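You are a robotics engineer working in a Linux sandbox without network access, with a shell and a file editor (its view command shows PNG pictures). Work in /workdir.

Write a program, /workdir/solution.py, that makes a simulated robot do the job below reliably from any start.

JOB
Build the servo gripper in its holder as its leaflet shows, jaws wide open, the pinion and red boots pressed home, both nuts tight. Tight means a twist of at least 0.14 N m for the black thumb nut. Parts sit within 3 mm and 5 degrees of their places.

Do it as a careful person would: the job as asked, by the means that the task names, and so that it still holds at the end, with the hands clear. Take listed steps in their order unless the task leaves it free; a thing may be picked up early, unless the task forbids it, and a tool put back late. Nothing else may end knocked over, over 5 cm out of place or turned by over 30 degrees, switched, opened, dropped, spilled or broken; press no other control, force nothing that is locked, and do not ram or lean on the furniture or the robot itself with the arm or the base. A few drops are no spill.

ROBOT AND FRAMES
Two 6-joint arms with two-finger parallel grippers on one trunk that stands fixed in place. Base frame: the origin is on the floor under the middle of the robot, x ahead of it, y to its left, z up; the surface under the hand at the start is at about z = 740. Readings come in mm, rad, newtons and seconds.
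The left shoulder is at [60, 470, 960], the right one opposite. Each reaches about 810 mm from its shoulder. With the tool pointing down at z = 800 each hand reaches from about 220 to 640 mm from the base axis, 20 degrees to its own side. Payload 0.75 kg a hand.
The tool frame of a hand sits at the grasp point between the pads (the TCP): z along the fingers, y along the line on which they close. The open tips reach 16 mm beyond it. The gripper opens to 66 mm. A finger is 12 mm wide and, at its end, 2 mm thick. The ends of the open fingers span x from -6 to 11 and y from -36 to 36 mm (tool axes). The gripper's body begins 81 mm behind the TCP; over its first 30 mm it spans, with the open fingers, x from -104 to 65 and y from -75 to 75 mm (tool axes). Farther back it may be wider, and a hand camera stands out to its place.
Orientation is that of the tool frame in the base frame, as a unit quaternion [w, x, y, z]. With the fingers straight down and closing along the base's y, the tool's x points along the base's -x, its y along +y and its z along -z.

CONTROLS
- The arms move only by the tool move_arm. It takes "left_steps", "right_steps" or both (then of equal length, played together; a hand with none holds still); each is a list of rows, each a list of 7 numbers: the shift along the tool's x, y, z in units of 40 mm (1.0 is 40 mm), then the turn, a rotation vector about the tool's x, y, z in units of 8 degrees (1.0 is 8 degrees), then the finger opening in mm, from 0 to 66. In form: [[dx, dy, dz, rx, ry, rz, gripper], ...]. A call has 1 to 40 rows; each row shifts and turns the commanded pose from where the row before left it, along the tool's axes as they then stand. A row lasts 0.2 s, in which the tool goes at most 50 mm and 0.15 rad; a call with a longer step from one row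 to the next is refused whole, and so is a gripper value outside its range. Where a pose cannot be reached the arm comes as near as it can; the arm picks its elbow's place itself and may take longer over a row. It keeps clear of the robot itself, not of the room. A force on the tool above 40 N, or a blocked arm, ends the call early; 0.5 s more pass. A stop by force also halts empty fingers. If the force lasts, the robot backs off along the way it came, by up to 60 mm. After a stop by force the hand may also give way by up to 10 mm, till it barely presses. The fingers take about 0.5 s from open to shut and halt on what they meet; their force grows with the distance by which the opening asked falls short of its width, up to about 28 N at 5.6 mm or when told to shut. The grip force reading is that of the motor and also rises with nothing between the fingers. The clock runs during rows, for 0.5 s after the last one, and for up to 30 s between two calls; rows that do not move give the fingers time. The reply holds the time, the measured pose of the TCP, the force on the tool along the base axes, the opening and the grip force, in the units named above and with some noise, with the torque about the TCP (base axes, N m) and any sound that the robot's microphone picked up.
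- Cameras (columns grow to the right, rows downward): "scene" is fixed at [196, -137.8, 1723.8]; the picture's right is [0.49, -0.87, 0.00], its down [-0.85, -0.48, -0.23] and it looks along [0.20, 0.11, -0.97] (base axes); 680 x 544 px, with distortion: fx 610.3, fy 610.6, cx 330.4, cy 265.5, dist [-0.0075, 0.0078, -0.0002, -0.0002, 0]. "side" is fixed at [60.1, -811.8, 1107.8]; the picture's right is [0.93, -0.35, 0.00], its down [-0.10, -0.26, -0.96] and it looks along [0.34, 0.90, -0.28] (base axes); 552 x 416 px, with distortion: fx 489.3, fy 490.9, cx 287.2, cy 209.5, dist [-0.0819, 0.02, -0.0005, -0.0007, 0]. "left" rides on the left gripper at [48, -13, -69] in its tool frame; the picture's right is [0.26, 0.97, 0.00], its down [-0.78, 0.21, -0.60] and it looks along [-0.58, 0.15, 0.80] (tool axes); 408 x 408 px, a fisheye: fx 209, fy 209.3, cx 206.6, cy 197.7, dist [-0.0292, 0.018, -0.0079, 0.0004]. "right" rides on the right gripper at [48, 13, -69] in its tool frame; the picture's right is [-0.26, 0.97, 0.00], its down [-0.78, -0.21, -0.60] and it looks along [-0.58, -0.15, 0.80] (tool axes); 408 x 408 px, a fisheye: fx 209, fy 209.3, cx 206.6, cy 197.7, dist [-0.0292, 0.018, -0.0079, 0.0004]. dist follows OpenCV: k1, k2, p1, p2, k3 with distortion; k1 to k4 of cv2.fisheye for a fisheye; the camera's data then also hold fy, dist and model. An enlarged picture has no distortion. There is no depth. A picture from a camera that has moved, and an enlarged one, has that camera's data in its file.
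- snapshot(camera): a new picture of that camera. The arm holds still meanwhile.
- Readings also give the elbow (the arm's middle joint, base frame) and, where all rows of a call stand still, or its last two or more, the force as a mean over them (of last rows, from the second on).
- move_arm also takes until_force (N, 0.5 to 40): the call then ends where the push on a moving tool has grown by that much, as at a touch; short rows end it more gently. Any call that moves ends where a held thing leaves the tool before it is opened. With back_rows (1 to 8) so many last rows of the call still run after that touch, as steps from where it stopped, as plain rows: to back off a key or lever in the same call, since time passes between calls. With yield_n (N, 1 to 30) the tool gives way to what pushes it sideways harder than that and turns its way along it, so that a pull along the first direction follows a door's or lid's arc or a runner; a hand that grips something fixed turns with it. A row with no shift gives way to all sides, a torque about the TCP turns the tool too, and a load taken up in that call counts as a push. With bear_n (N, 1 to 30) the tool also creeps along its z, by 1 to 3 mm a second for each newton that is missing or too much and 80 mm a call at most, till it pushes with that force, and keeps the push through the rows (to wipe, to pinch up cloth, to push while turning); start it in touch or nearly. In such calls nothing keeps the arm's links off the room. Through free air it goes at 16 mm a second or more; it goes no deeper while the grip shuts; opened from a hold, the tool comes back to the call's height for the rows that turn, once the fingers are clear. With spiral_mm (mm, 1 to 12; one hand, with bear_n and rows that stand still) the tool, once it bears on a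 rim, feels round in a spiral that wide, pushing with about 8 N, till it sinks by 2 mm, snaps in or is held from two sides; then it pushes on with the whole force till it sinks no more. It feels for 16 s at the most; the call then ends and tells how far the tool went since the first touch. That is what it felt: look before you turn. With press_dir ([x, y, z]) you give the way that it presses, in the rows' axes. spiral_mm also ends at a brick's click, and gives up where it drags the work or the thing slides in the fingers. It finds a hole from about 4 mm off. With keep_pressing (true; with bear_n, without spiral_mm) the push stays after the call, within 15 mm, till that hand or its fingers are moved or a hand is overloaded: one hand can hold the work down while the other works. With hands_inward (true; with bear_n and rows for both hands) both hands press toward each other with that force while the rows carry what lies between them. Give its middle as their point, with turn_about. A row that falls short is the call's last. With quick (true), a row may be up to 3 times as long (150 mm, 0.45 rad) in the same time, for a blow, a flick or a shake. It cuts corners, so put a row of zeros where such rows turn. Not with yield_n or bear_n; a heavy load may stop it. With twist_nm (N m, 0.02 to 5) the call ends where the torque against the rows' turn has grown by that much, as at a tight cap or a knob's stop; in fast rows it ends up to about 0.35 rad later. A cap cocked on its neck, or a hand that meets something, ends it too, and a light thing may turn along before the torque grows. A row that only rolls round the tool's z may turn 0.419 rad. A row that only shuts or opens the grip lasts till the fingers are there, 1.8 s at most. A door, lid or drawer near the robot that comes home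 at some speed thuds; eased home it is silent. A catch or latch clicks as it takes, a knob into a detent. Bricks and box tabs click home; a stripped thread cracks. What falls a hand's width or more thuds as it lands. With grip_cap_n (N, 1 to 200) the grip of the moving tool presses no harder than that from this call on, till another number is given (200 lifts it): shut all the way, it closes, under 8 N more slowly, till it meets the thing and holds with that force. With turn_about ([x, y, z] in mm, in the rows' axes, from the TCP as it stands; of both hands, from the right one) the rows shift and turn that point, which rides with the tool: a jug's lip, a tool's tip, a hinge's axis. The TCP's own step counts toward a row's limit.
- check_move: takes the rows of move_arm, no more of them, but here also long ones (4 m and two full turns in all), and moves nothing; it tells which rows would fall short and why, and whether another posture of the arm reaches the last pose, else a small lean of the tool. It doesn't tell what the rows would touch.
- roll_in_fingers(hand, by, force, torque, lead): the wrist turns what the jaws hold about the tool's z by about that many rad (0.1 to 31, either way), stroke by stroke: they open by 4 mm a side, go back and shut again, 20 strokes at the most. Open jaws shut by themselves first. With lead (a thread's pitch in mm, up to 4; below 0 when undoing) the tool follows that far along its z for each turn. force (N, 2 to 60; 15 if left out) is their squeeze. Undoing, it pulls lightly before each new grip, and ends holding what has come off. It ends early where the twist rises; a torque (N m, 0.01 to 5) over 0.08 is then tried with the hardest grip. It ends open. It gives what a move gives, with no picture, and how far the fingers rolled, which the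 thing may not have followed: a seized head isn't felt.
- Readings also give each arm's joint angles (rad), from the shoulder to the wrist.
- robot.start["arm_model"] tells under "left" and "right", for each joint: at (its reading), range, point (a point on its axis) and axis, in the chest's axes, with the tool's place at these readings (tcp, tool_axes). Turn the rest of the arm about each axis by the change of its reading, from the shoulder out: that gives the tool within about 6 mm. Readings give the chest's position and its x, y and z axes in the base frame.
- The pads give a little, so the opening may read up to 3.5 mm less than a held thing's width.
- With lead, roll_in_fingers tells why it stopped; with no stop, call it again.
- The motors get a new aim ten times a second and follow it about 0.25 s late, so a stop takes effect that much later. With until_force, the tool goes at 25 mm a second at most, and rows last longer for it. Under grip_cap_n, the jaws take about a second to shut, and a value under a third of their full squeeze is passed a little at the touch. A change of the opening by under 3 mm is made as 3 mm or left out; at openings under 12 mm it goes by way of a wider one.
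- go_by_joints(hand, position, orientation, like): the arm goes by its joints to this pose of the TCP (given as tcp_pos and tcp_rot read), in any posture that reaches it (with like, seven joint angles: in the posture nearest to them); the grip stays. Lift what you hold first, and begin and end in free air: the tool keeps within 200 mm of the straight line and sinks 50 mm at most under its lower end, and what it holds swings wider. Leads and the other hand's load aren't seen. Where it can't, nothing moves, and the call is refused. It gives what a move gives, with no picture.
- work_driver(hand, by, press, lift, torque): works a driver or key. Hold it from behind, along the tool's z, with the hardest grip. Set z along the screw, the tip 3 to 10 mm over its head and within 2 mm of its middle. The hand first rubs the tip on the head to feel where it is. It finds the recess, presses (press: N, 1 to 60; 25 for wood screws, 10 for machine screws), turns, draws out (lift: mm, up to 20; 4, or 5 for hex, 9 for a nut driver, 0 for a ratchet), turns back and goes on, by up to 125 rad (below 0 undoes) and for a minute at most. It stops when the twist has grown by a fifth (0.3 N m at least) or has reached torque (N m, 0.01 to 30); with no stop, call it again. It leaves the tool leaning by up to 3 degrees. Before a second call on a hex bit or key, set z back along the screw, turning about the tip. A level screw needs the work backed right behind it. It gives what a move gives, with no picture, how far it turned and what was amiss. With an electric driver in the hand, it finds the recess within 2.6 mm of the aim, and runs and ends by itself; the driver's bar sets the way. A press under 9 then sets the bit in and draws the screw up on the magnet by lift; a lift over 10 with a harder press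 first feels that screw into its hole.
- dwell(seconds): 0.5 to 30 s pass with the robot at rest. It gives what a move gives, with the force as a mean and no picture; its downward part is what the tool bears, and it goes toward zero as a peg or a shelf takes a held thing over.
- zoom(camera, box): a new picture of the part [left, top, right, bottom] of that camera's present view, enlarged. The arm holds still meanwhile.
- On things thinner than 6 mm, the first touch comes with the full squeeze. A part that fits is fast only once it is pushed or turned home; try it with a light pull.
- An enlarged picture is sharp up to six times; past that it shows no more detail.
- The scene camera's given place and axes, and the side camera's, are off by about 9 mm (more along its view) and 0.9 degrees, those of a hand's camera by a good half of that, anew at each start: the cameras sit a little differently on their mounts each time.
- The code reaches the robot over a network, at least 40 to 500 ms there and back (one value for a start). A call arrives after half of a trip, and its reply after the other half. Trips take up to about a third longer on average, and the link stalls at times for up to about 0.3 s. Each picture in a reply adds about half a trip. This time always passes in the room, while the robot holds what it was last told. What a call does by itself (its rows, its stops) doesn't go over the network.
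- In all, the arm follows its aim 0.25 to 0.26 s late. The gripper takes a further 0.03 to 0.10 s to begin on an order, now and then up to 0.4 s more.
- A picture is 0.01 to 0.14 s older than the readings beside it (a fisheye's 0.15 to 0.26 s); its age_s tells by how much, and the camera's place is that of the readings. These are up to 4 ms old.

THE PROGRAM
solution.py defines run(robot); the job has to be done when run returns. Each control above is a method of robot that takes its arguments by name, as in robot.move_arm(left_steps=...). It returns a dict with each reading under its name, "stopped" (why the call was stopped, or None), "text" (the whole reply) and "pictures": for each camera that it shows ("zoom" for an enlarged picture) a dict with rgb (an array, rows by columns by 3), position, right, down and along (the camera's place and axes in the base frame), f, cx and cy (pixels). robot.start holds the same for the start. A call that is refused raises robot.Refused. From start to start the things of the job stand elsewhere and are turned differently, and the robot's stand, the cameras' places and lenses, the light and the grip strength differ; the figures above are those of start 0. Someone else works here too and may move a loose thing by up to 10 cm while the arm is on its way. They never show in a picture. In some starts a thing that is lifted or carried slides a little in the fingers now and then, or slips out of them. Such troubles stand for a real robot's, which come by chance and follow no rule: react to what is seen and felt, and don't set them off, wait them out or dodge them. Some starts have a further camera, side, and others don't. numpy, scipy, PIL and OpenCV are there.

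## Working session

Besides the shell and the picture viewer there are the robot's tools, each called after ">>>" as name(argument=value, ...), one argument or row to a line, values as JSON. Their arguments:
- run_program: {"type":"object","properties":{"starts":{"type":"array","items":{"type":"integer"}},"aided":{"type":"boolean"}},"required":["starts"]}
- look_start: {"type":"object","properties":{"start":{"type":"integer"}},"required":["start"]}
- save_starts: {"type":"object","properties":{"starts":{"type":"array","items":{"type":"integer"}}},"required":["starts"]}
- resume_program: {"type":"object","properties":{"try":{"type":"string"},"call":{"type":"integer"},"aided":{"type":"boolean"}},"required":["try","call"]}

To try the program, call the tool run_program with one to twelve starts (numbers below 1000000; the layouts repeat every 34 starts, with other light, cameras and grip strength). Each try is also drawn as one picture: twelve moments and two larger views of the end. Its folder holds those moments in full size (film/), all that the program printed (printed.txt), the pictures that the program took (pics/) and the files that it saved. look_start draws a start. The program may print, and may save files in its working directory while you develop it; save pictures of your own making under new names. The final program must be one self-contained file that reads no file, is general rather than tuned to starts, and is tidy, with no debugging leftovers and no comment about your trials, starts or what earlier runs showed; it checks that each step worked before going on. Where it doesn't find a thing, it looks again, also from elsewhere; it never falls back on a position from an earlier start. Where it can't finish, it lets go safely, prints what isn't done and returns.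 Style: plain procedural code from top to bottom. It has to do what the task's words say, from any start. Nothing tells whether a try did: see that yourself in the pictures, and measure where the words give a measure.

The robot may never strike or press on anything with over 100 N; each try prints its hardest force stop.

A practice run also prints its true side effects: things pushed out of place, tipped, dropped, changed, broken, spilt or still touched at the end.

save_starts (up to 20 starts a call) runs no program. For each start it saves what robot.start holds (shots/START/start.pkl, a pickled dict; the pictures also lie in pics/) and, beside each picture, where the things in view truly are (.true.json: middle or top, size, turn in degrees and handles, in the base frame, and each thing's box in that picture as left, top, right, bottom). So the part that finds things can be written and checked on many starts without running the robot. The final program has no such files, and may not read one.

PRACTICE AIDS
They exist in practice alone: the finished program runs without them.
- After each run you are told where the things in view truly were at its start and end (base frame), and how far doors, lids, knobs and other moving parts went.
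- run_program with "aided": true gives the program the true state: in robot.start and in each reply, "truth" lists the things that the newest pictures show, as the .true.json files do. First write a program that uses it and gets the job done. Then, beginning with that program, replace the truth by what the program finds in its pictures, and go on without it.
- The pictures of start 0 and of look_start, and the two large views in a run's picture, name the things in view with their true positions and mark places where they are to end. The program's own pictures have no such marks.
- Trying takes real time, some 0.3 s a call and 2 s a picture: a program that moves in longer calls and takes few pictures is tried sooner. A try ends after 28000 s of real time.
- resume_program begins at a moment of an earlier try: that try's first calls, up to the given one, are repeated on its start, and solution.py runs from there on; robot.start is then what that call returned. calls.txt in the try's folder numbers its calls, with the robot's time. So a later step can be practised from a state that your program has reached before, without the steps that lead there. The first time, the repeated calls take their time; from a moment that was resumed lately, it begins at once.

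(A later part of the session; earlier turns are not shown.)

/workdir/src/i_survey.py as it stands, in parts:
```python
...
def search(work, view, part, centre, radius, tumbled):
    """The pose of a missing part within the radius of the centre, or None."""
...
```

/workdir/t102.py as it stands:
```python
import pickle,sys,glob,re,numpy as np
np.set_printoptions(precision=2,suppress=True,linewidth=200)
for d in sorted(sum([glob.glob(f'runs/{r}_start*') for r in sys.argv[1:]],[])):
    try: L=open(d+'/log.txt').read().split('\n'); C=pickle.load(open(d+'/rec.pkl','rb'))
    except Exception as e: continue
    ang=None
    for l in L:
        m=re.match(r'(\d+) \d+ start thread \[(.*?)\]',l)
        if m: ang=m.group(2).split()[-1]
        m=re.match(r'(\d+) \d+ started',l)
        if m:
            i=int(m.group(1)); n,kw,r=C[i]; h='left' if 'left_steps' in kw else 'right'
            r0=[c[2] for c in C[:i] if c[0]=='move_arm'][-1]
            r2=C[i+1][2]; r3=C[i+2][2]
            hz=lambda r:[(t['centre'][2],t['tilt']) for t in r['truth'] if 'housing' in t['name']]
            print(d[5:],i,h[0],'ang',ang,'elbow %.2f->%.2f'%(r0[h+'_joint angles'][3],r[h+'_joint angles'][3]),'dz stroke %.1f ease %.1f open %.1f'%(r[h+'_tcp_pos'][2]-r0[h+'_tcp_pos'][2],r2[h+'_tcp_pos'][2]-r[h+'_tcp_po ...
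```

>>> run_program(
  starts=[385,410,409,411,413,414,416,418,420,422,423,424],
  aided=true,
)

```text
start 385: the program ran to its end; ended at 1268 s after 844 calls; force stops 0; side effects: none; picture: runs/052_start385/film.png
truly, at the start (base frame, mm): gripper servo middle [588.0, 18.0, 761.0], turned -37.0 degrees; guide plate middle [525.0, 187.0, 746.0], turned -88.0 degrees; gripper cover middle [407.0, -147.0, 744.0], turned -165.0 degrees; rack jaw middle [359.0, 139.0, 765.0], turned 172.0 degrees; rack jaw middle [318.0, 67.0, 765.0], turned -32.0 degrees; pinion middle [488.0, -68.0, 752.0], turned 6.0 degrees; finger boot middle [265.0, -53.0, 749.0], turned 171.0 degrees; black thumb nut middle [352.0, 5.0, 748.0], turned 51.0 degrees; finger boot middle [590.0, 100.0, 749.0], turned -159.0 degrees; black thumb nut middle [338.0, -88.0, 748.0], turned -105.0 degrees; battery middle [328.0, -225.0, 747.0], turned -86.0 degrees; battery middle [286.0, -225.0, 747.0], turned -93.0 degrees; yellow gear motor middle [405.0, -225.0, 751.0], turned -90.0 degrees; rover wheel middle [406.0, -305.0, 771.0], turned 0.0 degrees; bumper middle [303.0, -335.0, 749.0], turned -96.0 degrees; gripper housing middle [485.0, 45.0, 778.0], turned -90.0 degrees
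truly, at the end (base frame, mm): gripper servo middle [485.0, 35.0, 769.0], turned -90.0 degrees; guide plate middle [485.0, 45.0, 792.0], turned -90.0 degrees; gripper cover middle [484.0, 45.0, 802.0], turned -90.0 degrees; rack jaw middle [491.0, 30.0, 814.0], turned -89.0 degrees; rack jaw middle [479.0, 59.0, 814.0], turned 91.0 degrees; pinion middle [485.0, 45.0, 798.0], turned 60.0 degrees; finger boot middle [485.0, 5.0, 831.0], turned -89.0 degrees; black thumb nut middle [518.0, 45.0, 814.0], turned -13.0 degrees; finger boot middle [485.0, 84.0, 831.0], turned 91.0 degrees; black thumb nut middle [452.0, 45.0, 814.0], turned -14.0 degrees; spacer sleeve middle [316.0, -470.0, 754.0], turned 90.0 degrees; spacer sleeve middle [310.0, -420.0, 754.0], turned 90.0 degrees; spacer sleeve middle [310.0, -520.0, 754.0], turned 90.0 degrees; bumper middle [303.0, -335.0, 749.0], turned -96.0 degrees; rover chassis middle [480.0, -470.0, 780.0], turned -90.0 degrees; rover wheel middle [406.0, -305.0, 771.0], turned 0.0 degrees
The gripper is built.

start 410: the program ran to its end; ended at 1286 s after 902 calls; force stops 0; side effects: none; picture: runs/052_start410/film.png
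truly, at the start (base frame, mm): gripper servo middle [377.0, -57.0, 761.0], turned -120.0 degrees; guide plate middle [494.0, 130.0, 746.0], turned -96.0 degrees; gripper cover middle [440.0, -165.0, 744.0], turned -132.0 degrees; rack jaw middle [359.0, 136.0, 765.0], turned 73.0 degrees; rack jaw middle [289.0, 196.0, 765.0], turned -169.0 degrees; pinion middle [356.0, -218.0, 752.0], turned -147.0 degrees; finger boot middle [287.0, 3.0, 749.0], turned 113.0 degrees; black thumb nut middle [521.0, -109.0, 748.0], turned -80.0 degrees; finger boot middle [399.0, 72.0, 749.0], turned -171.0 degrees; black thumb nut middle [312.0, 58.0, 748.0], turned -32.0 degrees; battery middle [328.0, -275.0, 747.0], turned -86.0 degrees; battery middle [286.0, -275.0, 747.0], turned -93.0 degrees; yellow gear motor middle [405.0, -275.0, 751.0], turned -90.0 degrees; gripper housing middle [485.0, -5.0, 778.0], turned -90.0 degrees; rover wheel middle [406.0, -355.0, 771.0], turned 0.0 degrees; bumper middle [303.0, -385.0, 749.0], turned -96.0 degrees
truly, at the end (base frame, mm): gripper servo middle [485.0, -14.0, 769.0], turned -90.0 degrees; guide plate middle [485.0, -4.0, 792.0], turned -90.0 degrees; gripper cover middle [484.0, -5.0, 802.0], turned -90.0 degrees; rack jaw middle [491.0, -19.0, 814.0], turned -90.0 degrees; rack jaw middle [479.0, 10.0, 814.0], turned 90.0 degrees; pinion middle [485.0, -4.0, 798.0], turned -29.0 degrees; finger boot middle [485.0, -44.0, 831.0], turned -90.0 degrees; black thumb nut middle [452.0, -4.0, 814.0], turned -91.0 degrees; finger boot middle [485.0, 35.0, 831.0], turned 90.0 degrees; black thumb nut middle [518.0, -4.0, 814.0], turned -135.0 degrees; spacer sleeve middle [310.0, -470.0, 754.0], turned 90.0 degrees; spacer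 sleeve middle [316.0, -520.0, 754.0], turned 90.0 degrees; bumper middle [303.0, -385.0, 749.0], turned -96.0 degrees; spacer sleeve middle [310.0, -570.0, 754.0], turned 90.0 degrees; rover wheel middle [406.0, -355.0, 771.0], turned 0.0 degrees; rover chassis middle [480.0, -520.0, 780.0], turned -90.0 degrees
The gripper is built.

start 409: the program ran to its end; ended at 1435 s after 976 calls; force stops 0; side effects: none; picture: runs/052_start409/film.png
truly, at the start (base frame, mm): gripper servo middle [393.0, -128.0, 761.0], turned -44.0 degrees; guide plate middle [536.0, 136.0, 746.0], turned -98.0 degrees; gripper cover middle [528.0, -142.0, 744.0], turned -18.0 degrees; rack jaw middle [572.0, 13.0, 765.0], turned -103.0 degrees; rack jaw middle [288.0, 150.0, 765.0], turned -150.0 degrees; pinion middle [453.0, -147.0, 752.0], turned -161.0 degrees; finger boot middle [596.0, -90.0, 749.0], turned -62.0 degrees; black thumb nut middle [292.0, -197.0, 748.0], turned -3.0 degrees; finger boot middle [274.0, -40.0, 749.0], turned -42.0 degrees; black thumb nut middle [268.0, -138.0, 748.0], turned 146.0 degrees; battery middle [328.0, -275.0, 747.0], turned -86.0 degrees; yellow gear motor middle [405.0, -275.0, 751.0], turned -90.0 degrees; battery middle [286.0, -275.0, 747.0], turned -93.0 degrees; rover wheel middle [406.0, -355.0, 771.0], turned 0.0 degrees; bumper middle [303.0, -385.0, 749.0], turned -96.0 degrees; gripper housing middle [485.0, -5.0, 778.0], turned -90.0 degrees
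truly, at the end (base frame, mm): gripper servo middle [485.0, -15.0, 769.0], turned -90.0 degrees; guide plate middle [485.0, -5.0, 792.0], turned -90.0 degrees; gripper cover middle [484.0, -5.0, 802.0], turned -90.0 degrees; rack jaw middle [479.0, 11.0, 814.0], turned 90.0 degrees; rack jaw middle [491.0, -19.0, 814.0], turned -90.0 degrees; pinion middle [485.0, -5.0, 798.0], turned -75.0 degrees; finger boot middle [484.0, 36.0, 831.0], turned 90.0 degrees; black thumb nut middle [452.0, -5.0, 814.0], turned -98.0 degrees; finger boot middle [485.0, -44.0, 831.0], turned -90.0 degrees; black thumb nut middle [518.0, -5.0, 814.0], turned -53.0 degrees; spacer sleeve middle [310.0, -470.0, 754.0], turned 90.0 degrees; spacer sleeve middle [316.0, -520.0, 754.0], turned 90.0 degrees; bumper middle [303.0, -385.0, 749.0], turned -96.0 degrees; spacer sleeve middle [310.0, -570.0, 754.0], turned 90.0 degrees; rover wheel middle [406.0, -355.0, 771.0], turned 0.0 degrees; rover chassis middle [480.0, -520.0, 780.0], turned -90.0 degrees
The gripper is built.

start 411: the program ran to its end; ended at 1394 s after 878 calls; force stops 0; side effects: none; picture: runs/052_start411/film.png
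truly, at the start (base frame, mm): gripper servo middle [372.0, 76.0, 761.0], turned -143.0 degrees; guide plate middle [597.0, -34.0, 746.0], turned -62.0 degrees; gripper cover middle [371.0, 242.0, 744.0], turned 56.0 degrees; rack jaw middle [595.0, 208.0, 765.0], turned -149.0 degrees; rack jaw middle [428.0, -77.0, 765.0], turned -157.0 degrees; pinion middle [314.0, -39.0, 752.0], turned -87.0 degrees; finger boot middle [421.0, 164.0, 749.0], turned -95.0 degrees; black thumb nut middle [304.0, 151.0, 748.0], turned -122.0 degrees; finger boot middle [513.0, 234.0, 749.0], turned 177.0 degrees; black thumb nut middle [452.0, 77.0, 748.0], turned 27.0 degrees; battery middle [336.0, -175.0, 747.0], turned -93.0 degrees; battery middle [378.0, -175.0, 747.0], turned -86.0 degrees; yellow gear motor middle [455.0, -175.0, 751.0], turned -90.0 degrees; gripper housing middle [535.0, 95.0, 778.0], turned -90.0 degrees; rover wheel middle [456.0, -255.0, 771.0], turned 0.0 degrees; bumper middle [353.0, -285.0, 749.0], turned -96.0 degrees
truly, at the end (base frame, mm): gripper servo middle [535.0, 86.0, 769.0], turned -90.0 degrees; guide plate middle [535.0, 96.0, 792.0], turned -90.0 degrees; gripper cover middle [534.0, 96.0, 802.0], turned -90.0 degrees; rack jaw middle [541.0, 80.0, 814.0], turned -89.0 degrees; rack jaw middle [529.0, 110.0, 814.0], turned 90.0 degrees; pinion middle [535.0, 96.0, 798.0], turned -15.0 degrees; finger boot middle [536.0, 55.0, 831.0], turned 90.0 degrees; black thumb nut middle [502.0, 96.0, 814.0], turned -136.0 degrees; finger boot middle [535.0, 135.0, 831.0], turned 90.0 degrees; black thumb nut middle [568.0, 96.0, 814.0], turned -90.0 degrees; spacer sleeve middle [360.0, -470.0, 754.0], turned 90.0 degrees; spacer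 sleeve middle [366.0, -420.0, 754.0], turned 90.0 degrees; spacer sleeve middle [360.0, -370.0, 754.0], turned 90.0 degrees; bumper middle [353.0, -285.0, 749.0], turned -96.0 degrees; rover chassis middle [530.0, -420.0, 780.0], turned -90.0 degrees; rover wheel middle [456.0, -255.0, 771.0], turned 0.0 degrees
The gripper is built.

start 413: the program ran to its end; ended at 1430 s after 827 calls; force stops 0; side effects: none; picture: runs/052_start413/film.png
truly, at the start (base frame, mm): gripper servo middle [515.0, -15.0, 761.0], turned -161.0 degrees; guide plate middle [530.0, 284.0, 746.0], turned 174.0 degrees; gripper cover middle [424.0, 45.0, 744.0], turned -82.0 degrees; rack jaw middle [378.0, 118.0, 765.0], turned 25.0 degrees; rack jaw middle [295.0, 140.0, 765.0], turned 83.0 degrees; pinion middle [391.0, -44.0, 752.0], turned 114.0 degrees; finger boot middle [335.0, 5.0, 749.0], turned 18.0 degrees; black thumb nut middle [577.0, 54.0, 748.0], turned -40.0 degrees; finger boot middle [513.0, 43.0, 749.0], turned 4.0 degrees; black thumb nut middle [245.0, 263.0, 748.0], turned -110.0 degrees; battery middle [328.0, -125.0, 747.0], turned -86.0 degrees; rover wheel middle [406.0, -205.0, 771.0], turned 0.0 degrees; battery middle [286.0, -125.0, 747.0], turned -93.0 degrees; yellow gear motor middle [405.0, -125.0, 751.0], turned -90.0 degrees; bumper middle [303.0, -235.0, 749.0], turned -96.0 degrees; spacer sleeve middle [310.0, -320.0, 754.0], turned 90.0 degrees
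truly, at the end (base frame, mm): gripper servo middle [485.0, 134.0, 769.0], turned -90.0 degrees; guide plate middle [486.0, 145.0, 792.0], turned -90.0 degrees; gripper cover middle [485.0, 144.0, 802.0], turned -90.0 degrees; rack jaw middle [492.0, 129.0, 814.0], turned -90.0 degrees; rack jaw middle [479.0, 160.0, 814.0], turned 90.0 degrees; pinion middle [485.0, 144.0, 798.0], turned 90.0 degrees; finger boot middle [486.0, 104.0, 831.0], turned 90.0 degrees; black thumb nut middle [518.0, 145.0, 814.0], turned -19.0 degrees; finger boot middle [485.0, 185.0, 831.0], turned 90.0 degrees; black thumb nut middle [452.0, 145.0, 814.0], turned -101.0 degrees; spacer sleeve middle [310.0, -420.0, 754.0], turned 90.0 degrees; spacer sleeve middle [316.0, -370.0, 754.0], turned 90.0 degrees; spacer sleeve middle [310.0, -320.0, 754.0], turned 90.0 degrees; rover chassis middle [480.0, -370.0, 780.0], turned -90.0 degrees; bumper middle [303.0, -235.0, 749.0], turned -96.0 degrees; rover wheel middle [406.0, -205.0, 771.0], turned 0.0 degrees
The gripper is built.

start 414: the program ran to its end; ended at 1695 s after 1010 calls; force stops 0; side effects: none; picture: runs/052_start414/film.png
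truly, at the start (base frame, mm): gripper servo middle [284.0, -4.0, 761.0], turned 27.0 degrees; guide plate middle [410.0, 127.0, 746.0], turned -15.0 degrees; gripper cover middle [375.0, 2.0, 744.0], turned -138.0 degrees; rack jaw middle [283.0, -114.0, 765.0], turned -113.0 degrees; rack jaw middle [290.0, 87.0, 765.0], turned -107.0 degrees; pinion middle [428.0, -101.0, 752.0], turned -39.0 degrees; finger boot middle [512.0, -130.0, 749.0], turned -58.0 degrees; black thumb nut middle [551.0, 89.0, 748.0], turned -120.0 degrees; finger boot middle [583.0, 14.0, 749.0], turned 71.0 degrees; black thumb nut middle [375.0, -84.0, 748.0], turned -36.0 degrees; gripper housing middle [485.0, -5.0, 778.0], turned -90.0 degrees; battery middle [328.0, -275.0, 747.0], turned -86.0 degrees; battery middle [286.0, -275.0, 747.0], turned -93.0 degrees; yellow gear motor middle [405.0, -275.0, 751.0], turned -90.0 degrees; rover wheel middle [406.0, -355.0, 771.0], turned 0.0 degrees; bumper middle [303.0, -385.0, 749.0], turned -96.0 degrees
truly, at the end (base frame, mm): gripper servo middle [485.0, -15.0, 769.0], turned -90.0 degrees; guide plate middle [485.0, -5.0, 792.0], turned -90.0 degrees; gripper cover middle [484.0, -5.0, 802.0], turned -90.0 degrees; rack jaw middle [479.0, 11.0, 814.0], turned 90.0 degrees; rack jaw middle [491.0, -20.0, 814.0], turned -90.0 degrees; pinion middle [485.0, -5.0, 798.0], turned 14.0 degrees; finger boot middle [485.0, 36.0, 831.0], turned 90.0 degrees; black thumb nut middle [452.0, -5.0, 814.0], turned -81.0 degrees; finger boot middle [485.0, -45.0, 831.0], turned 90.0 degrees; black thumb nut middle [518.0, -5.0, 814.0], turned -15.0 degrees; spacer sleeve middle [310.0, -470.0, 754.0], turned 90.0 degrees; spacer sleeve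 middle [316.0, -520.0, 754.0], turned 90.0 degrees; spacer sleeve middle [310.0, -570.0, 754.0], turned 90.0 degrees; bumper middle [303.0, -385.0, 749.0], turned -96.0 degrees; rover wheel middle [406.0, -355.0, 771.0], turned 0.0 degrees; rover chassis middle [480.0, -520.0, 780.0], turned -90.0 degrees
The gripper is built.

start 416: the program ran to its end; ended at 1547 s after 887 calls; force stops 0; side effects: none; picture: runs/052_start416/film.png
truly, at the start (base frame, mm): gripper servo middle [370.0, 6.0, 761.0], turned 152.0 degrees; guide plate middle [502.0, 174.0, 746.0], turned -177.0 degrees; gripper cover middle [566.0, -118.0, 744.0], turned -99.0 degrees; rack jaw middle [389.0, 195.0, 765.0], turned -139.0 degrees; rack jaw middle [357.0, 111.0, 765.0], turned 41.0 degrees; pinion middle [559.0, -35.0, 752.0], turned -14.0 degrees; finger boot middle [289.0, 6.0, 749.0], turned -174.0 degrees; black thumb nut middle [384.0, -76.0, 748.0], turned 70.0 degrees; finger boot middle [370.0, -148.0, 749.0], turned -160.0 degrees; black thumb nut middle [305.0, -55.0, 748.0], turned -122.0 degrees; yellow gear motor middle [405.0, -225.0, 751.0], turned -90.0 degrees; battery middle [328.0, -225.0, 747.0], turned -86.0 degrees; rover wheel middle [406.0, -305.0, 771.0], turned 0.0 degrees; battery middle [286.0, -225.0, 747.0], turned -93.0 degrees; bumper middle [303.0, -335.0, 749.0], turned -96.0 degrees; controller deck middle [546.0, -246.0, 750.0], turned -93.0 degrees
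truly, at the end (base frame, mm): gripper servo middle [485.0, 35.0, 769.0], turned -90.0 degrees; guide plate middle [485.0, 46.0, 792.0], turned 90.0 degrees; gripper cover middle [484.0, 45.0, 802.0], turned -90.0 degrees; rack jaw middle [491.0, 31.0, 814.0], turned -90.0 degrees; rack jaw middle [479.0, 61.0, 814.0], turned 90.0 degrees; pinion middle [485.0, 45.0, 798.0], turned -16.0 degrees; finger boot middle [485.0, 86.0, 831.0], turned 90.0 degrees; black thumb nut middle [452.0, 45.0, 814.0], turned 103.0 degrees; finger boot middle [485.0, 6.0, 831.0], turned -90.0 degrees; black thumb nut middle [518.0, 45.0, 814.0], turned -114.0 degrees; spacer sleeve middle [316.0, -470.0, 754.0], turned 90.0 degrees; spacer sleeve middle [310.0, -420.0, 754.0], turned 90.0 degrees; spacer sleeve middle [310.0, -520.0, 754.0], turned 90.0 degrees; bumper middle [303.0, -335.0, 749.0], turned -96.0 degrees; rover chassis middle [480.0, -470.0, 780.0], turned -90.0 degrees; rover wheel middle [406.0, -305.0, 771.0], turned 0.0 degrees
The gripper is built.

start 418: the program ran to its end; ended at 1551 s after 1014 calls; force stops 0; side effects: none; picture: runs/052_start418/film.png
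truly, at the start (base frame, mm): gripper servo middle [537.0, -135.0, 761.0], turned 142.0 degrees; guide plate middle [469.0, 179.0, 746.0], turned -165.0 degrees; gripper cover middle [595.0, 35.0, 744.0], turned -166.0 degrees; rack jaw middle [346.0, 99.0, 765.0], turned 89.0 degrees; rack jaw middle [309.0, -38.0, 765.0], turned 118.0 degrees; pinion middle [283.0, 96.0, 752.0], turned 136.0 degrees; finger boot middle [304.0, 192.0, 749.0], turned 72.0 degrees; black thumb nut middle [575.0, 193.0, 748.0], turned 1.0 degrees; finger boot middle [509.0, -50.0, 749.0], turned 96.0 degrees; black thumb nut middle [597.0, -42.0, 748.0], turned -75.0 degrees; gripper housing middle [485.0, 45.0, 778.0], turned -90.0 degrees; battery middle [286.0, -225.0, 747.0], turned -93.0 degrees; battery middle [328.0, -225.0, 747.0], turned -86.0 degrees; yellow gear motor middle [405.0, -225.0, 751.0], turned -90.0 degrees; rover wheel middle [406.0, -305.0, 771.0], turned 0.0 degrees; bumper middle [303.0, -335.0, 749.0], turned -96.0 degrees
truly, at the end (base frame, mm): gripper servo middle [485.0, 35.0, 769.0], turned -90.0 degrees; guide plate middle [486.0, 45.0, 792.0], turned -90.0 degrees; gripper cover middle [485.0, 44.0, 802.0], turned -90.0 degrees; rack jaw middle [492.0, 29.0, 814.0], turned -90.0 degrees; rack jaw middle [480.0, 59.0, 814.0], turned 89.0 degrees; pinion middle [485.0, 45.0, 798.0], turned -150.0 degrees; finger boot middle [486.0, 84.0, 831.0], turned 90.0 degrees; black thumb nut middle [518.0, 45.0, 814.0], turned -65.0 degrees; finger boot middle [486.0, 4.0, 831.0], turned -90.0 degrees; black thumb nut middle [452.0, 44.0, 814.0], turned -102.0 degrees; spacer sleeve middle [316.0, -470.0, 754.0], turned 90.0 degrees; spacer sleeve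 middle [310.0, -520.0, 754.0], turned 90.0 degrees; spacer sleeve middle [310.0, -420.0, 754.0], turned 90.0 degrees; bumper middle [303.0, -335.0, 749.0], turned -96.0 degrees; rover chassis middle [480.0, -470.0, 780.0], turned -90.0 degrees; rover wheel middle [406.0, -305.0, 771.0], turned 0.0 degrees
The gripper is built.

start 420: the program ran to its end; ended at 1391 s after 940 calls; force stops 0; side effects: none; picture: runs/052_start420/film.png
truly, at the start (base frame, mm): gripper servo middle [301.0, -257.0, 761.0], turned 148.0 degrees; guide plate middle [557.0, 80.0, 746.0], turned 78.0 degrees; gripper cover middle [529.0, -166.0, 744.0], turned -78.0 degrees; rack jaw middle [331.0, -4.0, 765.0], turned -85.0 degrees; rack jaw middle [452.0, 85.0, 765.0], turned 73.0 degrees; pinion middle [506.0, -251.0, 752.0], turned 106.0 degrees; finger boot middle [571.0, -255.0, 749.0], turned -108.0 degrees; black thumb nut middle [569.0, -37.0, 748.0], turned -123.0 degrees; finger boot middle [375.0, -113.0, 749.0], turned 109.0 degrees; black thumb nut middle [397.0, -43.0, 748.0], turned -88.0 degrees; rover wheel middle [406.0, -405.0, 771.0], turned 0.0 degrees; yellow gear motor middle [405.0, -325.0, 751.0], turned -90.0 degrees; controller deck middle [546.0, -346.0, 750.0], turned -93.0 degrees; gripper housing middle [485.0, -55.0, 778.0], turned -90.0 degrees; battery middle [328.0, -325.0, 747.0], turned -86.0 degrees; bumper middle [303.0, -435.0, 749.0], turned -96.0 degrees
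truly, at the end (base frame, mm): gripper servo middle [485.0, -65.0, 769.0], turned -90.0 degrees; guide plate middle [485.0, -54.0, 792.0], turned 90.0 degrees; gripper cover middle [484.0, -55.0, 802.0], turned -90.0 degrees; rack jaw middle [490.0, -69.0, 814.0], turned -90.0 degrees; rack jaw middle [479.0, -40.0, 814.0], turned 90.0 degrees; pinion middle [485.0, -55.0, 798.0], turned 136.0 degrees; finger boot middle [485.0, -15.0, 831.0], turned 90.0 degrees; black thumb nut middle [452.0, -55.0, 814.0], turned 115.0 degrees; finger boot middle [484.0, -94.0, 831.0], turned -89.0 degrees; black thumb nut middle [518.0, -55.0, 814.0], turned -62.0 degrees; bumper middle [303.0, -435.0, 749.0], turned -96.0 degrees; spacer sleeve middle [310.0, -520.0, 754.0], turned 90.0 degrees; rover wheel middle [406.0, -405.0, 771.0], turned 0.0 degrees; spacer sleeve middle [316.0, -570.0, 754.0], turned 90.0 degrees; spacer sleeve middle [310.0, -620.0, 754.0], turned 90.0 degrees; battery middle [286.0, -325.0, 747.0], turned -93.0 degrees
The gripper is built.

start 422: the program ran to its end; ended at 1401 s after 818 calls; force stops 0; side effects: none; picture: runs/052_start422/film.png
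truly, at the start (base frame, mm): gripper servo middle [360.0, 112.0, 761.0], turned 131.0 degrees; guide plate middle [572.0, 237.0, 746.0], turned -72.0 degrees; gripper cover middle [314.0, -43.0, 744.0], turned -63.0 degrees; rack jaw middle [386.0, 211.0, 765.0], turned 66.0 degrees; rack jaw middle [309.0, 242.0, 765.0], turned -157.0 degrees; pinion middle [593.0, -17.0, 752.0], turned -53.0 degrees; finger boot middle [276.0, 82.0, 749.0], turned 151.0 degrees; black thumb nut middle [403.0, -60.0, 748.0], turned -95.0 degrees; finger boot middle [529.0, -28.0, 749.0], turned 174.0 degrees; black thumb nut middle [304.0, 183.0, 748.0], turned -126.0 degrees; battery middle [328.0, -175.0, 747.0], turned -86.0 degrees; battery middle [286.0, -175.0, 747.0], turned -93.0 degrees; yellow gear motor middle [405.0, -175.0, 751.0], turned -90.0 degrees; rover wheel middle [406.0, -255.0, 771.0], turned 0.0 degrees; bumper middle [303.0, -285.0, 749.0], turned -96.0 degrees; gripper housing middle [485.0, 95.0, 778.0], turned -90.0 degrees
truly, at the end (base frame, mm): gripper servo middle [485.0, 85.0, 769.0], turned -89.0 degrees; guide plate middle [485.0, 95.0, 792.0], turned -89.0 degrees; gripper cover middle [484.0, 95.0, 802.0], turned 90.0 degrees; rack jaw middle [479.0, 111.0, 814.0], turned 91.0 degrees; rack jaw middle [491.0, 81.0, 814.0], turned -90.0 degrees; pinion middle [485.0, 95.0, 798.0], turned -13.0 degrees; finger boot middle [485.0, 56.0, 831.0], turned 91.0 degrees; black thumb nut middle [452.0, 95.0, 814.0], turned -38.0 degrees; finger boot middle [484.0, 136.0, 831.0], turned 91.0 degrees; black thumb nut middle [518.0, 95.0, 814.0], turned 111.0 degrees; spacer sleeve middle [310.0, -470.0, 754.0], turned 90.0 degrees; spacer sleeve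 middle [316.0, -420.0, 754.0], turned 90.0 degrees; spacer sleeve middle [310.0, -370.0, 754.0], turned 90.0 degrees; rover chassis middle [480.0, -420.0, 780.0], turned -90.0 degrees; bumper middle [303.0, -285.0, 749.0], turned -96.0 degrees; rover wheel middle [406.0, -255.0, 771.0], turned 0.0 degrees
The gripper is built.

start 423: the program ran to its end; ended at 1366 s after 883 calls; force stops 0; side effects: none; picture: runs/052_start423/film.png
truly, at the start (base frame, mm): gripper servo middle [574.0, 47.0, 761.0], turned 17.0 degrees; guide plate middle [364.0, 0.0, 746.0], turned -96.0 degrees; gripper cover middle [428.0, -169.0, 744.0], turned -107.0 degrees; rack jaw middle [563.0, -176.0, 765.0], turned 53.0 degrees; rack jaw middle [300.0, -114.0, 765.0], turned -112.0 degrees; pinion middle [300.0, -201.0, 752.0], turned 34.0 degrees; finger boot middle [392.0, -239.0, 749.0], turned -21.0 degrees; black thumb nut middle [320.0, 114.0, 748.0], turned 141.0 degrees; finger boot middle [442.0, -270.0, 749.0], turned -92.0 degrees; black thumb nut middle [608.0, 100.0, 748.0], turned -99.0 degrees; gripper housing middle [485.0, -55.0, 778.0], turned -90.0 degrees; rover wheel middle [406.0, -405.0, 771.0], turned 0.0 degrees; yellow gear motor middle [405.0, -325.0, 751.0], turned -90.0 degrees; battery middle [328.0, -325.0, 747.0], turned -86.0 degrees; battery middle [286.0, -325.0, 747.0], turned -93.0 degrees; bumper middle [303.0, -435.0, 749.0], turned -96.0 degrees
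truly, at the end (base frame, mm): gripper servo middle [485.0, -65.0, 769.0], turned -90.0 degrees; guide plate middle [486.0, -55.0, 792.0], turned -90.0 degrees; gripper cover middle [485.0, -55.0, 802.0], turned -90.0 degrees; rack jaw middle [479.0, -40.0, 814.0], turned 90.0 degrees; rack jaw middle [492.0, -69.0, 814.0], turned -90.0 degrees; pinion middle [485.0, -55.0, 798.0], turned -105.0 degrees; finger boot middle [486.0, -94.0, 831.0], turned -90.0 degrees; black thumb nut middle [518.0, -55.0, 814.0], turned 85.0 degrees; finger boot middle [486.0, -15.0, 831.0], turned -90.0 degrees; black thumb nut middle [452.0, -55.0, 814.0], turned -117.0 degrees; spacer sleeve middle [310.0, -520.0, 754.0], turned 90.0 degrees; bumper middle [303.0, -435.0, 749.0], turned -96.0 degrees; spacer sleeve middle [316.0, -570.0, 754.0], turned 90.0 degrees; rover wheel middle [406.0, -405.0, 771.0], turned 0.0 degrees; spacer sleeve middle [310.0, -620.0, 754.0], turned 90.0 degrees; battery middle [286.0, -325.0, 747.0], turned -93.0 degrees
The gripper is built.

start 424: the program ran to its end; ended at 1458 s after 926 calls; force stops 0; side effects: none; picture: runs/052_start424/film.png
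truly, at the start (base frame, mm): gripper servo middle [423.0, -5.0, 761.0], turned 169.0 degrees; guide plate middle [350.0, -172.0, 746.0], turned 14.0 degrees; gripper cover middle [543.0, -205.0, 744.0], turned 175.0 degrees; rack jaw middle [333.0, 43.0, 765.0], turned -29.0 degrees; rack jaw middle [461.0, -191.0, 765.0], turned 167.0 degrees; pinion middle [647.0, -167.0, 752.0], turned -160.0 degrees; finger boot middle [609.0, -259.0, 749.0], turned -62.0 degrees; black thumb nut middle [465.0, 54.0, 748.0], turned 105.0 degrees; finger boot middle [390.0, -86.0, 749.0], turned 79.0 degrees; black thumb nut middle [559.0, 98.0, 748.0], turned -64.0 degrees; gripper housing middle [535.0, -55.0, 778.0], turned -90.0 degrees; battery middle [336.0, -325.0, 747.0], turned -93.0 degrees; battery middle [378.0, -325.0, 747.0], turned -86.0 degrees; yellow gear motor middle [455.0, -325.0, 751.0], turned -90.0 degrees; rover wheel middle [456.0, -405.0, 771.0], turned 0.0 degrees; bumper middle [353.0, -435.0, 749.0], turned -96.0 degrees
truly, at the end (base frame, mm): gripper servo middle [535.0, -65.0, 769.0], turned -90.0 degrees; guide plate middle [535.0, -55.0, 792.0], turned -90.0 degrees; gripper cover middle [534.0, -55.0, 802.0], turned 90.0 degrees; rack jaw middle [529.0, -40.0, 814.0], turned 90.0 degrees; rack jaw middle [541.0, -69.0, 814.0], turned -90.0 degrees; pinion middle [535.0, -55.0, 798.0], turned -149.0 degrees; finger boot middle [534.0, -15.0, 831.0], turned -90.0 degrees; black thumb nut middle [568.0, -55.0, 814.0], turned 109.0 degrees; finger boot middle [535.0, -94.0, 831.0], turned -90.0 degrees; black thumb nut middle [502.0, -55.0, 814.0], turned -108.0 degrees; bumper middle [353.0, -435.0, 749.0], turned -96.0 degrees; spacer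 sleeve middle [360.0, -520.0, 754.0], turned 90.0 degrees; spacer sleeve middle [366.0, -570.0, 754.0], turned 90.0 degrees; rover wheel middle [456.0, -405.0, 771.0], turned 0.0 degrees; battery middle [336.0, -325.0, 747.0], turned -93.0 degrees; spacer sleeve middle [360.0, -620.0, 754.0], turned 90.0 degrees
The gripper is built.
```

```bash
cd /workdir && cp -r src src_052; grep -E "FAILED|SLIPPED|Error|SET DOWN SHORT|left the tool|thud|crack" runs/05[12]_*/log.txt | grep -v 051_start385 | cut -c6-150 | head -40; echo; python3 t102.py 051 052 | awk '{print $7,$11,$12,$13,$14}' | sort -k4 -n | tail -4; cat > t108.py <<'E'
import glob,re,sys,numpy as np
for kind in ('servo','boot'):
  out=[]
  for d in sorted(glob.glob('runs/052_start*')):
    L=open(d+'/log.txt').read().split('\n')
    for i,l in enumerate(L):
        m=re.match(r'(\d+) \d+ cross %s (\d) (.*)'%kind,l)
        if m and int(m.group(1))<80:
            g=[float(x) for x in re.findall(r"\('([\d.-]+)', array",m.group(3))]
            out.append((round(g[0]-g[1],2),g[0],int(m.group(2))))
  print(kind,sorted(out))
E
python3 t108.py; grep -E "piece|tighten|STEP nut" runs/052_start410/log.txt | cut -c1-130 | awk '/tighten|STEP/{print; next} {a[NR]=$0} END{}' | head; grep -E "piece|tighten|STEP nut" runs/052_start410/log.txt | cut -c1-130 | tail -12
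```

```text
051_start357/log.txt:581 1104 PICK FAILED nut [([603.0, -91.0, 748.0], -37.0, 0, [740.0, 756.0]), ([518.0, 45.0, 814.0], -133.0, 0, [806.0, 822.0
051_start376/log.txt:955 1446 BUILD FAILED boot held [([485.0, -45.0, 831.0], -89.0, 0, [819.0, 843.0]), ([487.0, 35.0, 854.0], 90.0, 177, [842.0
051_start378/log.txt:148 252 TEXT stopped in row 5 (left hand): the held thing left the tool; the commanded pose is now the measured one
051_start378/log.txt:148 252 SLIPPED plate 0.0 [([553.0, 137.0, 746.0], 20.0, 0, [740.0, 752.0])]
051_start378/log.txt:347 542 BUILD FAILED rack held [([540.0, -16.0, 821.0], -90.0, 9, [794.0, 848.0]), ([366.0, 22.0, 765.0], -112.0, 0, [740.0,
051_start378/log.txt:477 748 TEXT stopped in row 6 (right hand): the held thing left the tool; the commanded pose is now the measured one
051_start378/log.txt:477 748 SLIPPED cover 0.0 [([560.0, -127.0, 744.0], -41.0, 0, [740.0, 748.0])]
051_start381/log.txt:351 477 BUILD FAILED rack loose [([540.0, -69.0, 814.0], -90.0, 0, [789.0, 839.0]), ([529.0, -41.0, 818.0], 90.0, 6, [789.0,
051_start387/log.txt:208 331 PICK FAILED rack [([550.0, 50.0, 765.0], 174.0, 0, [740.0, 790.0]), ([385.0, 14.0, 765.0], 9.0, 0, [740.0, 790.0])]
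051_start391/log.txt:549 842 PICK FAILED nut [([608.0, -11.0, 748.0], -35.0, 0, [740.0, 756.0]), ([518.0, 45.0, 814.0], -138.0, 0, [806.0, 822.0]
051_start399/log.txt:171 239 PICK FAILED pinion [([389.0, -101.0, 752.0], 17.0, 0, [740.0, 765.0])]
052_start411/log.txt:582 905 PICK FAILED nut [([339.0, 72.0, 748.0], -124.0, 0, [740.0, 756.0]), ([568.0, 95.0, 814.0], -92.0, 0, [806.0, 822.0])
052_start413/log.txt:232 380 PICK FAILED rack [([378.0, 118.0, 765.0], 25.0, 0, [740.0, 790.0]), ([344.0, 176.0, 765.0], 66.0, 0, [740.0, 790.0])
052_start418/log.txt:133 239 TEXT stopped in row 6 (left hand): the held thing left the tool; the commanded pose is now the measured one
052_start418/log.txt:133 239 SLIPPED servo 0.0 [([365.0, -13.0, 761.0], -98.0, 0, [740.0, 782.0])]
052_start418/log.txt:198 346 TEXT stopped in row 6 (left hand): the held thing left the tool; the commanded pose is now the measured one
052_start418/log.txt:198 346 SLIPPED plate 0.0 [([473.0, 179.0, 746.0], -165.0, 0, [740.0, 752.0])]
052_start420/log.txt:68 133 PICK FAILED nut [([557.0, -93.0, 748.0], -126.0, 0, [740.0, 756.0]), ([397.0, -43.0, 748.0], -88.0, 0, [740.0, 756.0]

1.35->0.99 ease 0.1 open 0.1
1.38->0.89 ease 0.1 open 0.9
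1.49->0.69 ease 0.0 open 0.1
1.50->0.73 ease 0.8 open 3.1
servo [(0.52, 3.48, 2), (0.58, 3.53, 2), (0.59, 3.26, 2), (0.63, 3.5, 2), (0.63, 3.74, 2), (0.66, 3.47, 2), (0.69, 3.64, 2), (0.73, 3.52, 2), (0.75, 3.85, 2), (0.78, 3.74, 2), (0.79, 3.51, 2), (0.8, 3.83, 2)]
boot [(0.22, 3.84, 2), (0.29, 3.8, 2), (0.39, 3.45, 2), (0.41, 3.63, 2), (0.42, 3.91, 2), (0.45, 3.69, 2), (0.48, 3.6, 2), (0.58, 3.56, 2), (0.62, 3.77, 2), (0.62, 3.84, 2), (0.65, 3.8, 2), (0.68, 3.9, 2), (0.7, 4.02, 2), (0.73, 3.9, 2), (0.74, 3.63, 2), (0.8, 4.14, 2), (0.84, 3.51, 2), (0.84, 3.57, 2), (0.94, 3.9, 2), (1.0, 4.08, 2), (1.04, 3.75, 2), (1.07, 4.16, 2), (1.12, 4.04, 2), (1.24, 3.77, 2)]
387 496 tighten right at [0. 0. 11.] z [0.5 0. -0.87] x [-0.87 0. -0.5 ] [-350. -432.5] 6.0
561 786 STEP nut [([521.0, -109.0, 748.0], -80.0, 0, [740.0, 756.0]), ([518.0, -5.0, 814.0], -154.0, 0, [806.0, 822.0])] [([485.0,
600 837 tighten right at [0. 0. 11.] z [0.34 0. -0.94] x [-0.94 0. -0.34] [-330. -465.] 6.0
715 1059 STEP nut [([452.0, -4.0, 814.0], -92.0, 0, [806.0, 822.0]), ([518.0, -5.0, 814.0], -135.0, 0, [806.0, 822.0])] [([485.0, 
717 1064 tighten right at [0. 0. 11.] z [0.5 0. -0.87] x [-0.87 0. -0.5 ] [-350. -432.5] 0.6216981796818004
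698 1041  piece 0.13 idle 0.05 walked 0.4 20.3 [12. 10. -1.] [-60.0, -135.0] [806.0, 806.0] [-15.0, 11.0]
699 1042  piece 0.23 idle 0.01 walked 0.4 20.3 [9. 11. -1.] [-83.0, -135.0] [806.0, 806.0] [-15.0, 11.0]
703 1048  piece 0.22 idle 0.05 walked 2.4 20.3 [9. 10. -4.] [-91.0, -135.0] [806.0, 806.0] [-16.0, 10.0]
707 1054  piece 0.27 idle 0.05 walked 2.3 20.3 [13. 14. -3.] [-92.0, -135.0] [806.0, 806.0] [-16.0, 10.0]
715 1059 STEP nut [([452.0, -4.0, 814.0], -92.0, 0, [806.0, 822.0]), ([518.0, -5.0, 814.0], -135.0, 0, [806.0, 822.0])] [([485.0, 
717 1064 tighten right at [0. 0. 11.] z [0.5 0. -0.87] x [-0.87 0. -0.5 ] [-350. -432.5] 0.6216981796818004
721 1069  piece 0.03 idle -9.00 walked 3.5 30.4 [15. 14. -5.] [-92.0, -135.0] [806.0, 806.0] [-18.0, 10.0]
722 1070  piece 0.01 idle -9.00 walked 2.2 30.4 [-10. -10. 1.] [-92.0, -135.0] [806.0, 806.0] [-18.0, 10.0]
723 1072  piece 0.04 idle -9.00 walked 1.5 30.4 [-10. -12. 2.] [-92.0, -135.0] [806.0, 806.0] [-18.0, 10.0]
726 1077  piece 0.12 idle 0.03 walked 0.5 20.3 [13. 11. -5.] [-92.0, -135.0] [806.0, 806.0] [-18.0, 10.0]
727 1079  piece 0.25 idle 0.01 walked 0.2 20.7 [-9. -11. 2.] [-92.0, -135.0] [806.0, 806.0] [-18.0, 10.0]
731 1085  piece 0.21 idle 0.03 walked 0.2 19.9 [10. 9. -0.] [-92.0, -135.0] [806.0, 806.0] [-18.0, 10.0]
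```

```bash
cd /workdir && cat > t109.py <<'E'
import glob,re,sys,numpy as np
for d in sorted(sum([glob.glob(f'runs/{r}_start*') for r in sys.argv[1:]],[])):
    L=open(d+'/log.txt').read().split('\n'); S=[]
    for l in L:
        if ' tighten ' in l: S.append([])
        m=re.search(r'piece (\S+) idle (\S+) walked (\S+) \S+ \[.*?\] \[(.*?)\]',l)
        if m and float(m.group(2))>-5: S[-1].append((float(m.group(1))-float(m.group(2)),float(m.group(3)),sorted(float(x) for x in m.group(4).split(',') if x)))
    out=[]
    for s in S:
        f=[x for x in s if x[0]>0.14 or x[1]>4][-3:]
        out.append('/'.join('%.2f'%x[0] for x in f))
    print(d[5:],out)
E
python3 t109.py 051 052; sed -n '/^32[0-9] /,/^36[0-9] /p' runs/051_start381/log.txt | grep -vE " aim | sink |examine|candid" | cut -c1-170 | head -42
```

```text
051_start357 ['0.22/0.16/0.19', '0.28/0.25/0.27', '0.21/0.19']
051_start376 ['0.15/0.20/0.18', '0.19/0.29/0.31', '0.18/0.23']
051_start378 ['0.19/0.22/0.16', '0.18/0.17/0.15', '0.21/0.21']
051_start381 ['0.21/0.21/0.18', '0.24/0.23/0.27', '0.32/0.32']
051_start383 ['0.20/0.23/0.16', '0.32/0.23/0.23', '0.35/0.27']
051_start385 []
051_start387 ['0.16/0.23/0.20', '0.28/0.20/0.25', '0.28/0.36']
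051_start391 ['0.17/0.15/0.16', '0.15/0.15/0.22', '0.15/0.17']
051_start395 ['0.21/0.21/0.15', '0.19/0.29/0.23', '0.16/0.15']
051_start397 ['0.23/0.24/0.20', '0.20/0.21/0.16', '0.18/0.21']
051_start399 ['0.16/0.21/0.19', '0.17/0.20/0.21', '0.25/0.25']
051_start402 ['0.16/0.27/0.21', '0.21/0.23/0.18', '0.21/0.24']
052_start385 ['0.17/0.28/0.20', '0.27/0.37/0.41', '0.28/0.27']
052_start409 ['0.17/0.19/0.22', '0.16/0.30/0.24', '0.31/0.30']
052_start410 ['0.17/0.20/0.17', '0.22/0.17/0.22', '0.24/0.18']
052_start411 ['0.15/0.22/0.23', '0.22/0.17/0.18', '0.20/0.23']
052_start413 ['0.16/0.20/0.21', '0.23/0.26/0.22', '0.36/0.32']
052_start414 ['0.18/0.21/0.16', '0.15/0.28/0.32', '0.32/0.34']
052_start416 ['0.29/0.17/0.29', '0.21/0.23/0.28', '0.27/0.21']
052_start418 ['0.15/0.20/0.20', '0.33/0.38/0.40', '0.31/0.29']
052_start420 ['0.23/0.20/0.17', '0.29/0.18/0.25', '0.36/0.24']
052_start422 ['0.18/0.18/0.26', '0.21/0.17/0.19', '0.27/0.15']
052_start423 ['0.12/0.20/0.21', '0.16/0.20/0.25', '0.32/0.31']
052_start424 ['0.16/0.23/0.16', '0.21/0.16/0.20', '0.22/0.19']
328 447 peck (0, 0) 3.5 [1.9 1.7 -1.5 0.8 -0.4 0.2] [-13. 10. 5.]
329 448 peck (0, 0) 6.0 [3.2 2.4 -1.9 0.6 -0.6 0.4] [-15. 11. 7.]
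330 453 peck (0, 0) None [-1.9 2.2 -7.8 -0.7 -0.2 0. ] [-2. 1. 6.]
332 453 in hand found 0.40 n 209 [-1.1 -0.1 -1.1 1.2 -4.9 1.1]
333 453 in hand found 0.49 n 215 [-0.7 -0.2 -0. 1.1 -8.5 1. ]
334 453 refine left found 0.46 n 335 surprise 1.0 [-0.2 0.3 -0.4 -0. 0.1 0.4]
335 456 slid [2.5 0.7 2.3 -0.1 -0.5 0.1] [-3. 2. 4.]
336 457 opened out [2.8 2.4 15.7] [3. -1. 0.]
337 459 opened out [-1.7 -0.8 4.9] [10. -9. 8.]
339 461 opened [0.7 -1.5 6.1] [11. -9. -2.]
343 464 refine left found 0.46 n 536 surprise 0.7 [-0.3 -0.8 -0.1 -0.1 0. -0.1]
344 464 built rack left found 0.50 n 321 [1.8 -1.3 6.2 -0.3 -5. -0.5]
346 473 TRAVEL SHORT None (array([-2.93, 1.16, 15.2 ]), array([0.02, -0.02, 0. ]))
347 473 refine right found 0.55 n 432 surprise 1.2 [-0.1 -1.2 0.1 -0.1 -0.1 -0.1]
348 473 built rack right found 0.42 n 273 [2.1 -0.9 0.9 0.8 -1.8 -0.3]
350 477 refine right found 0.56 n 476 surprise 1.4 [0.2 -1.5 -0.5 -0.2 -0.1 0. ]
351 477 built rack right found 0.60 n 222 [2. -1.1 5.7 -0.2 -6.1 -0.2]
351 477 BUILD FAILED rack loose [([540.0, -69.0, 814.0], -90.0, 0, [789.0, 839.0]), ([529.0, -41.0, 818.0], 90.0, 6, [789.0, 846.0])]
354 482 refine scene found 0.60 n 681 surprise 1.5 [-0.3 -0.5 0. 0. 0. -0. ]
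357 507 TRAVEL SHORT None (array([3.1 , -0.85, 13.82]), array([0.02, -0.02, -0. ]))
360 511 cross rack 2 [('2.40', array([539.6, -11.9, 795.7, 4.9, -4.5, 89.8])), ('2.26', array([539.4, -12. , 795.3, 4.2, -5.1, 89.9])), ('1.99', array([591.3, -9.6, 762.3
```

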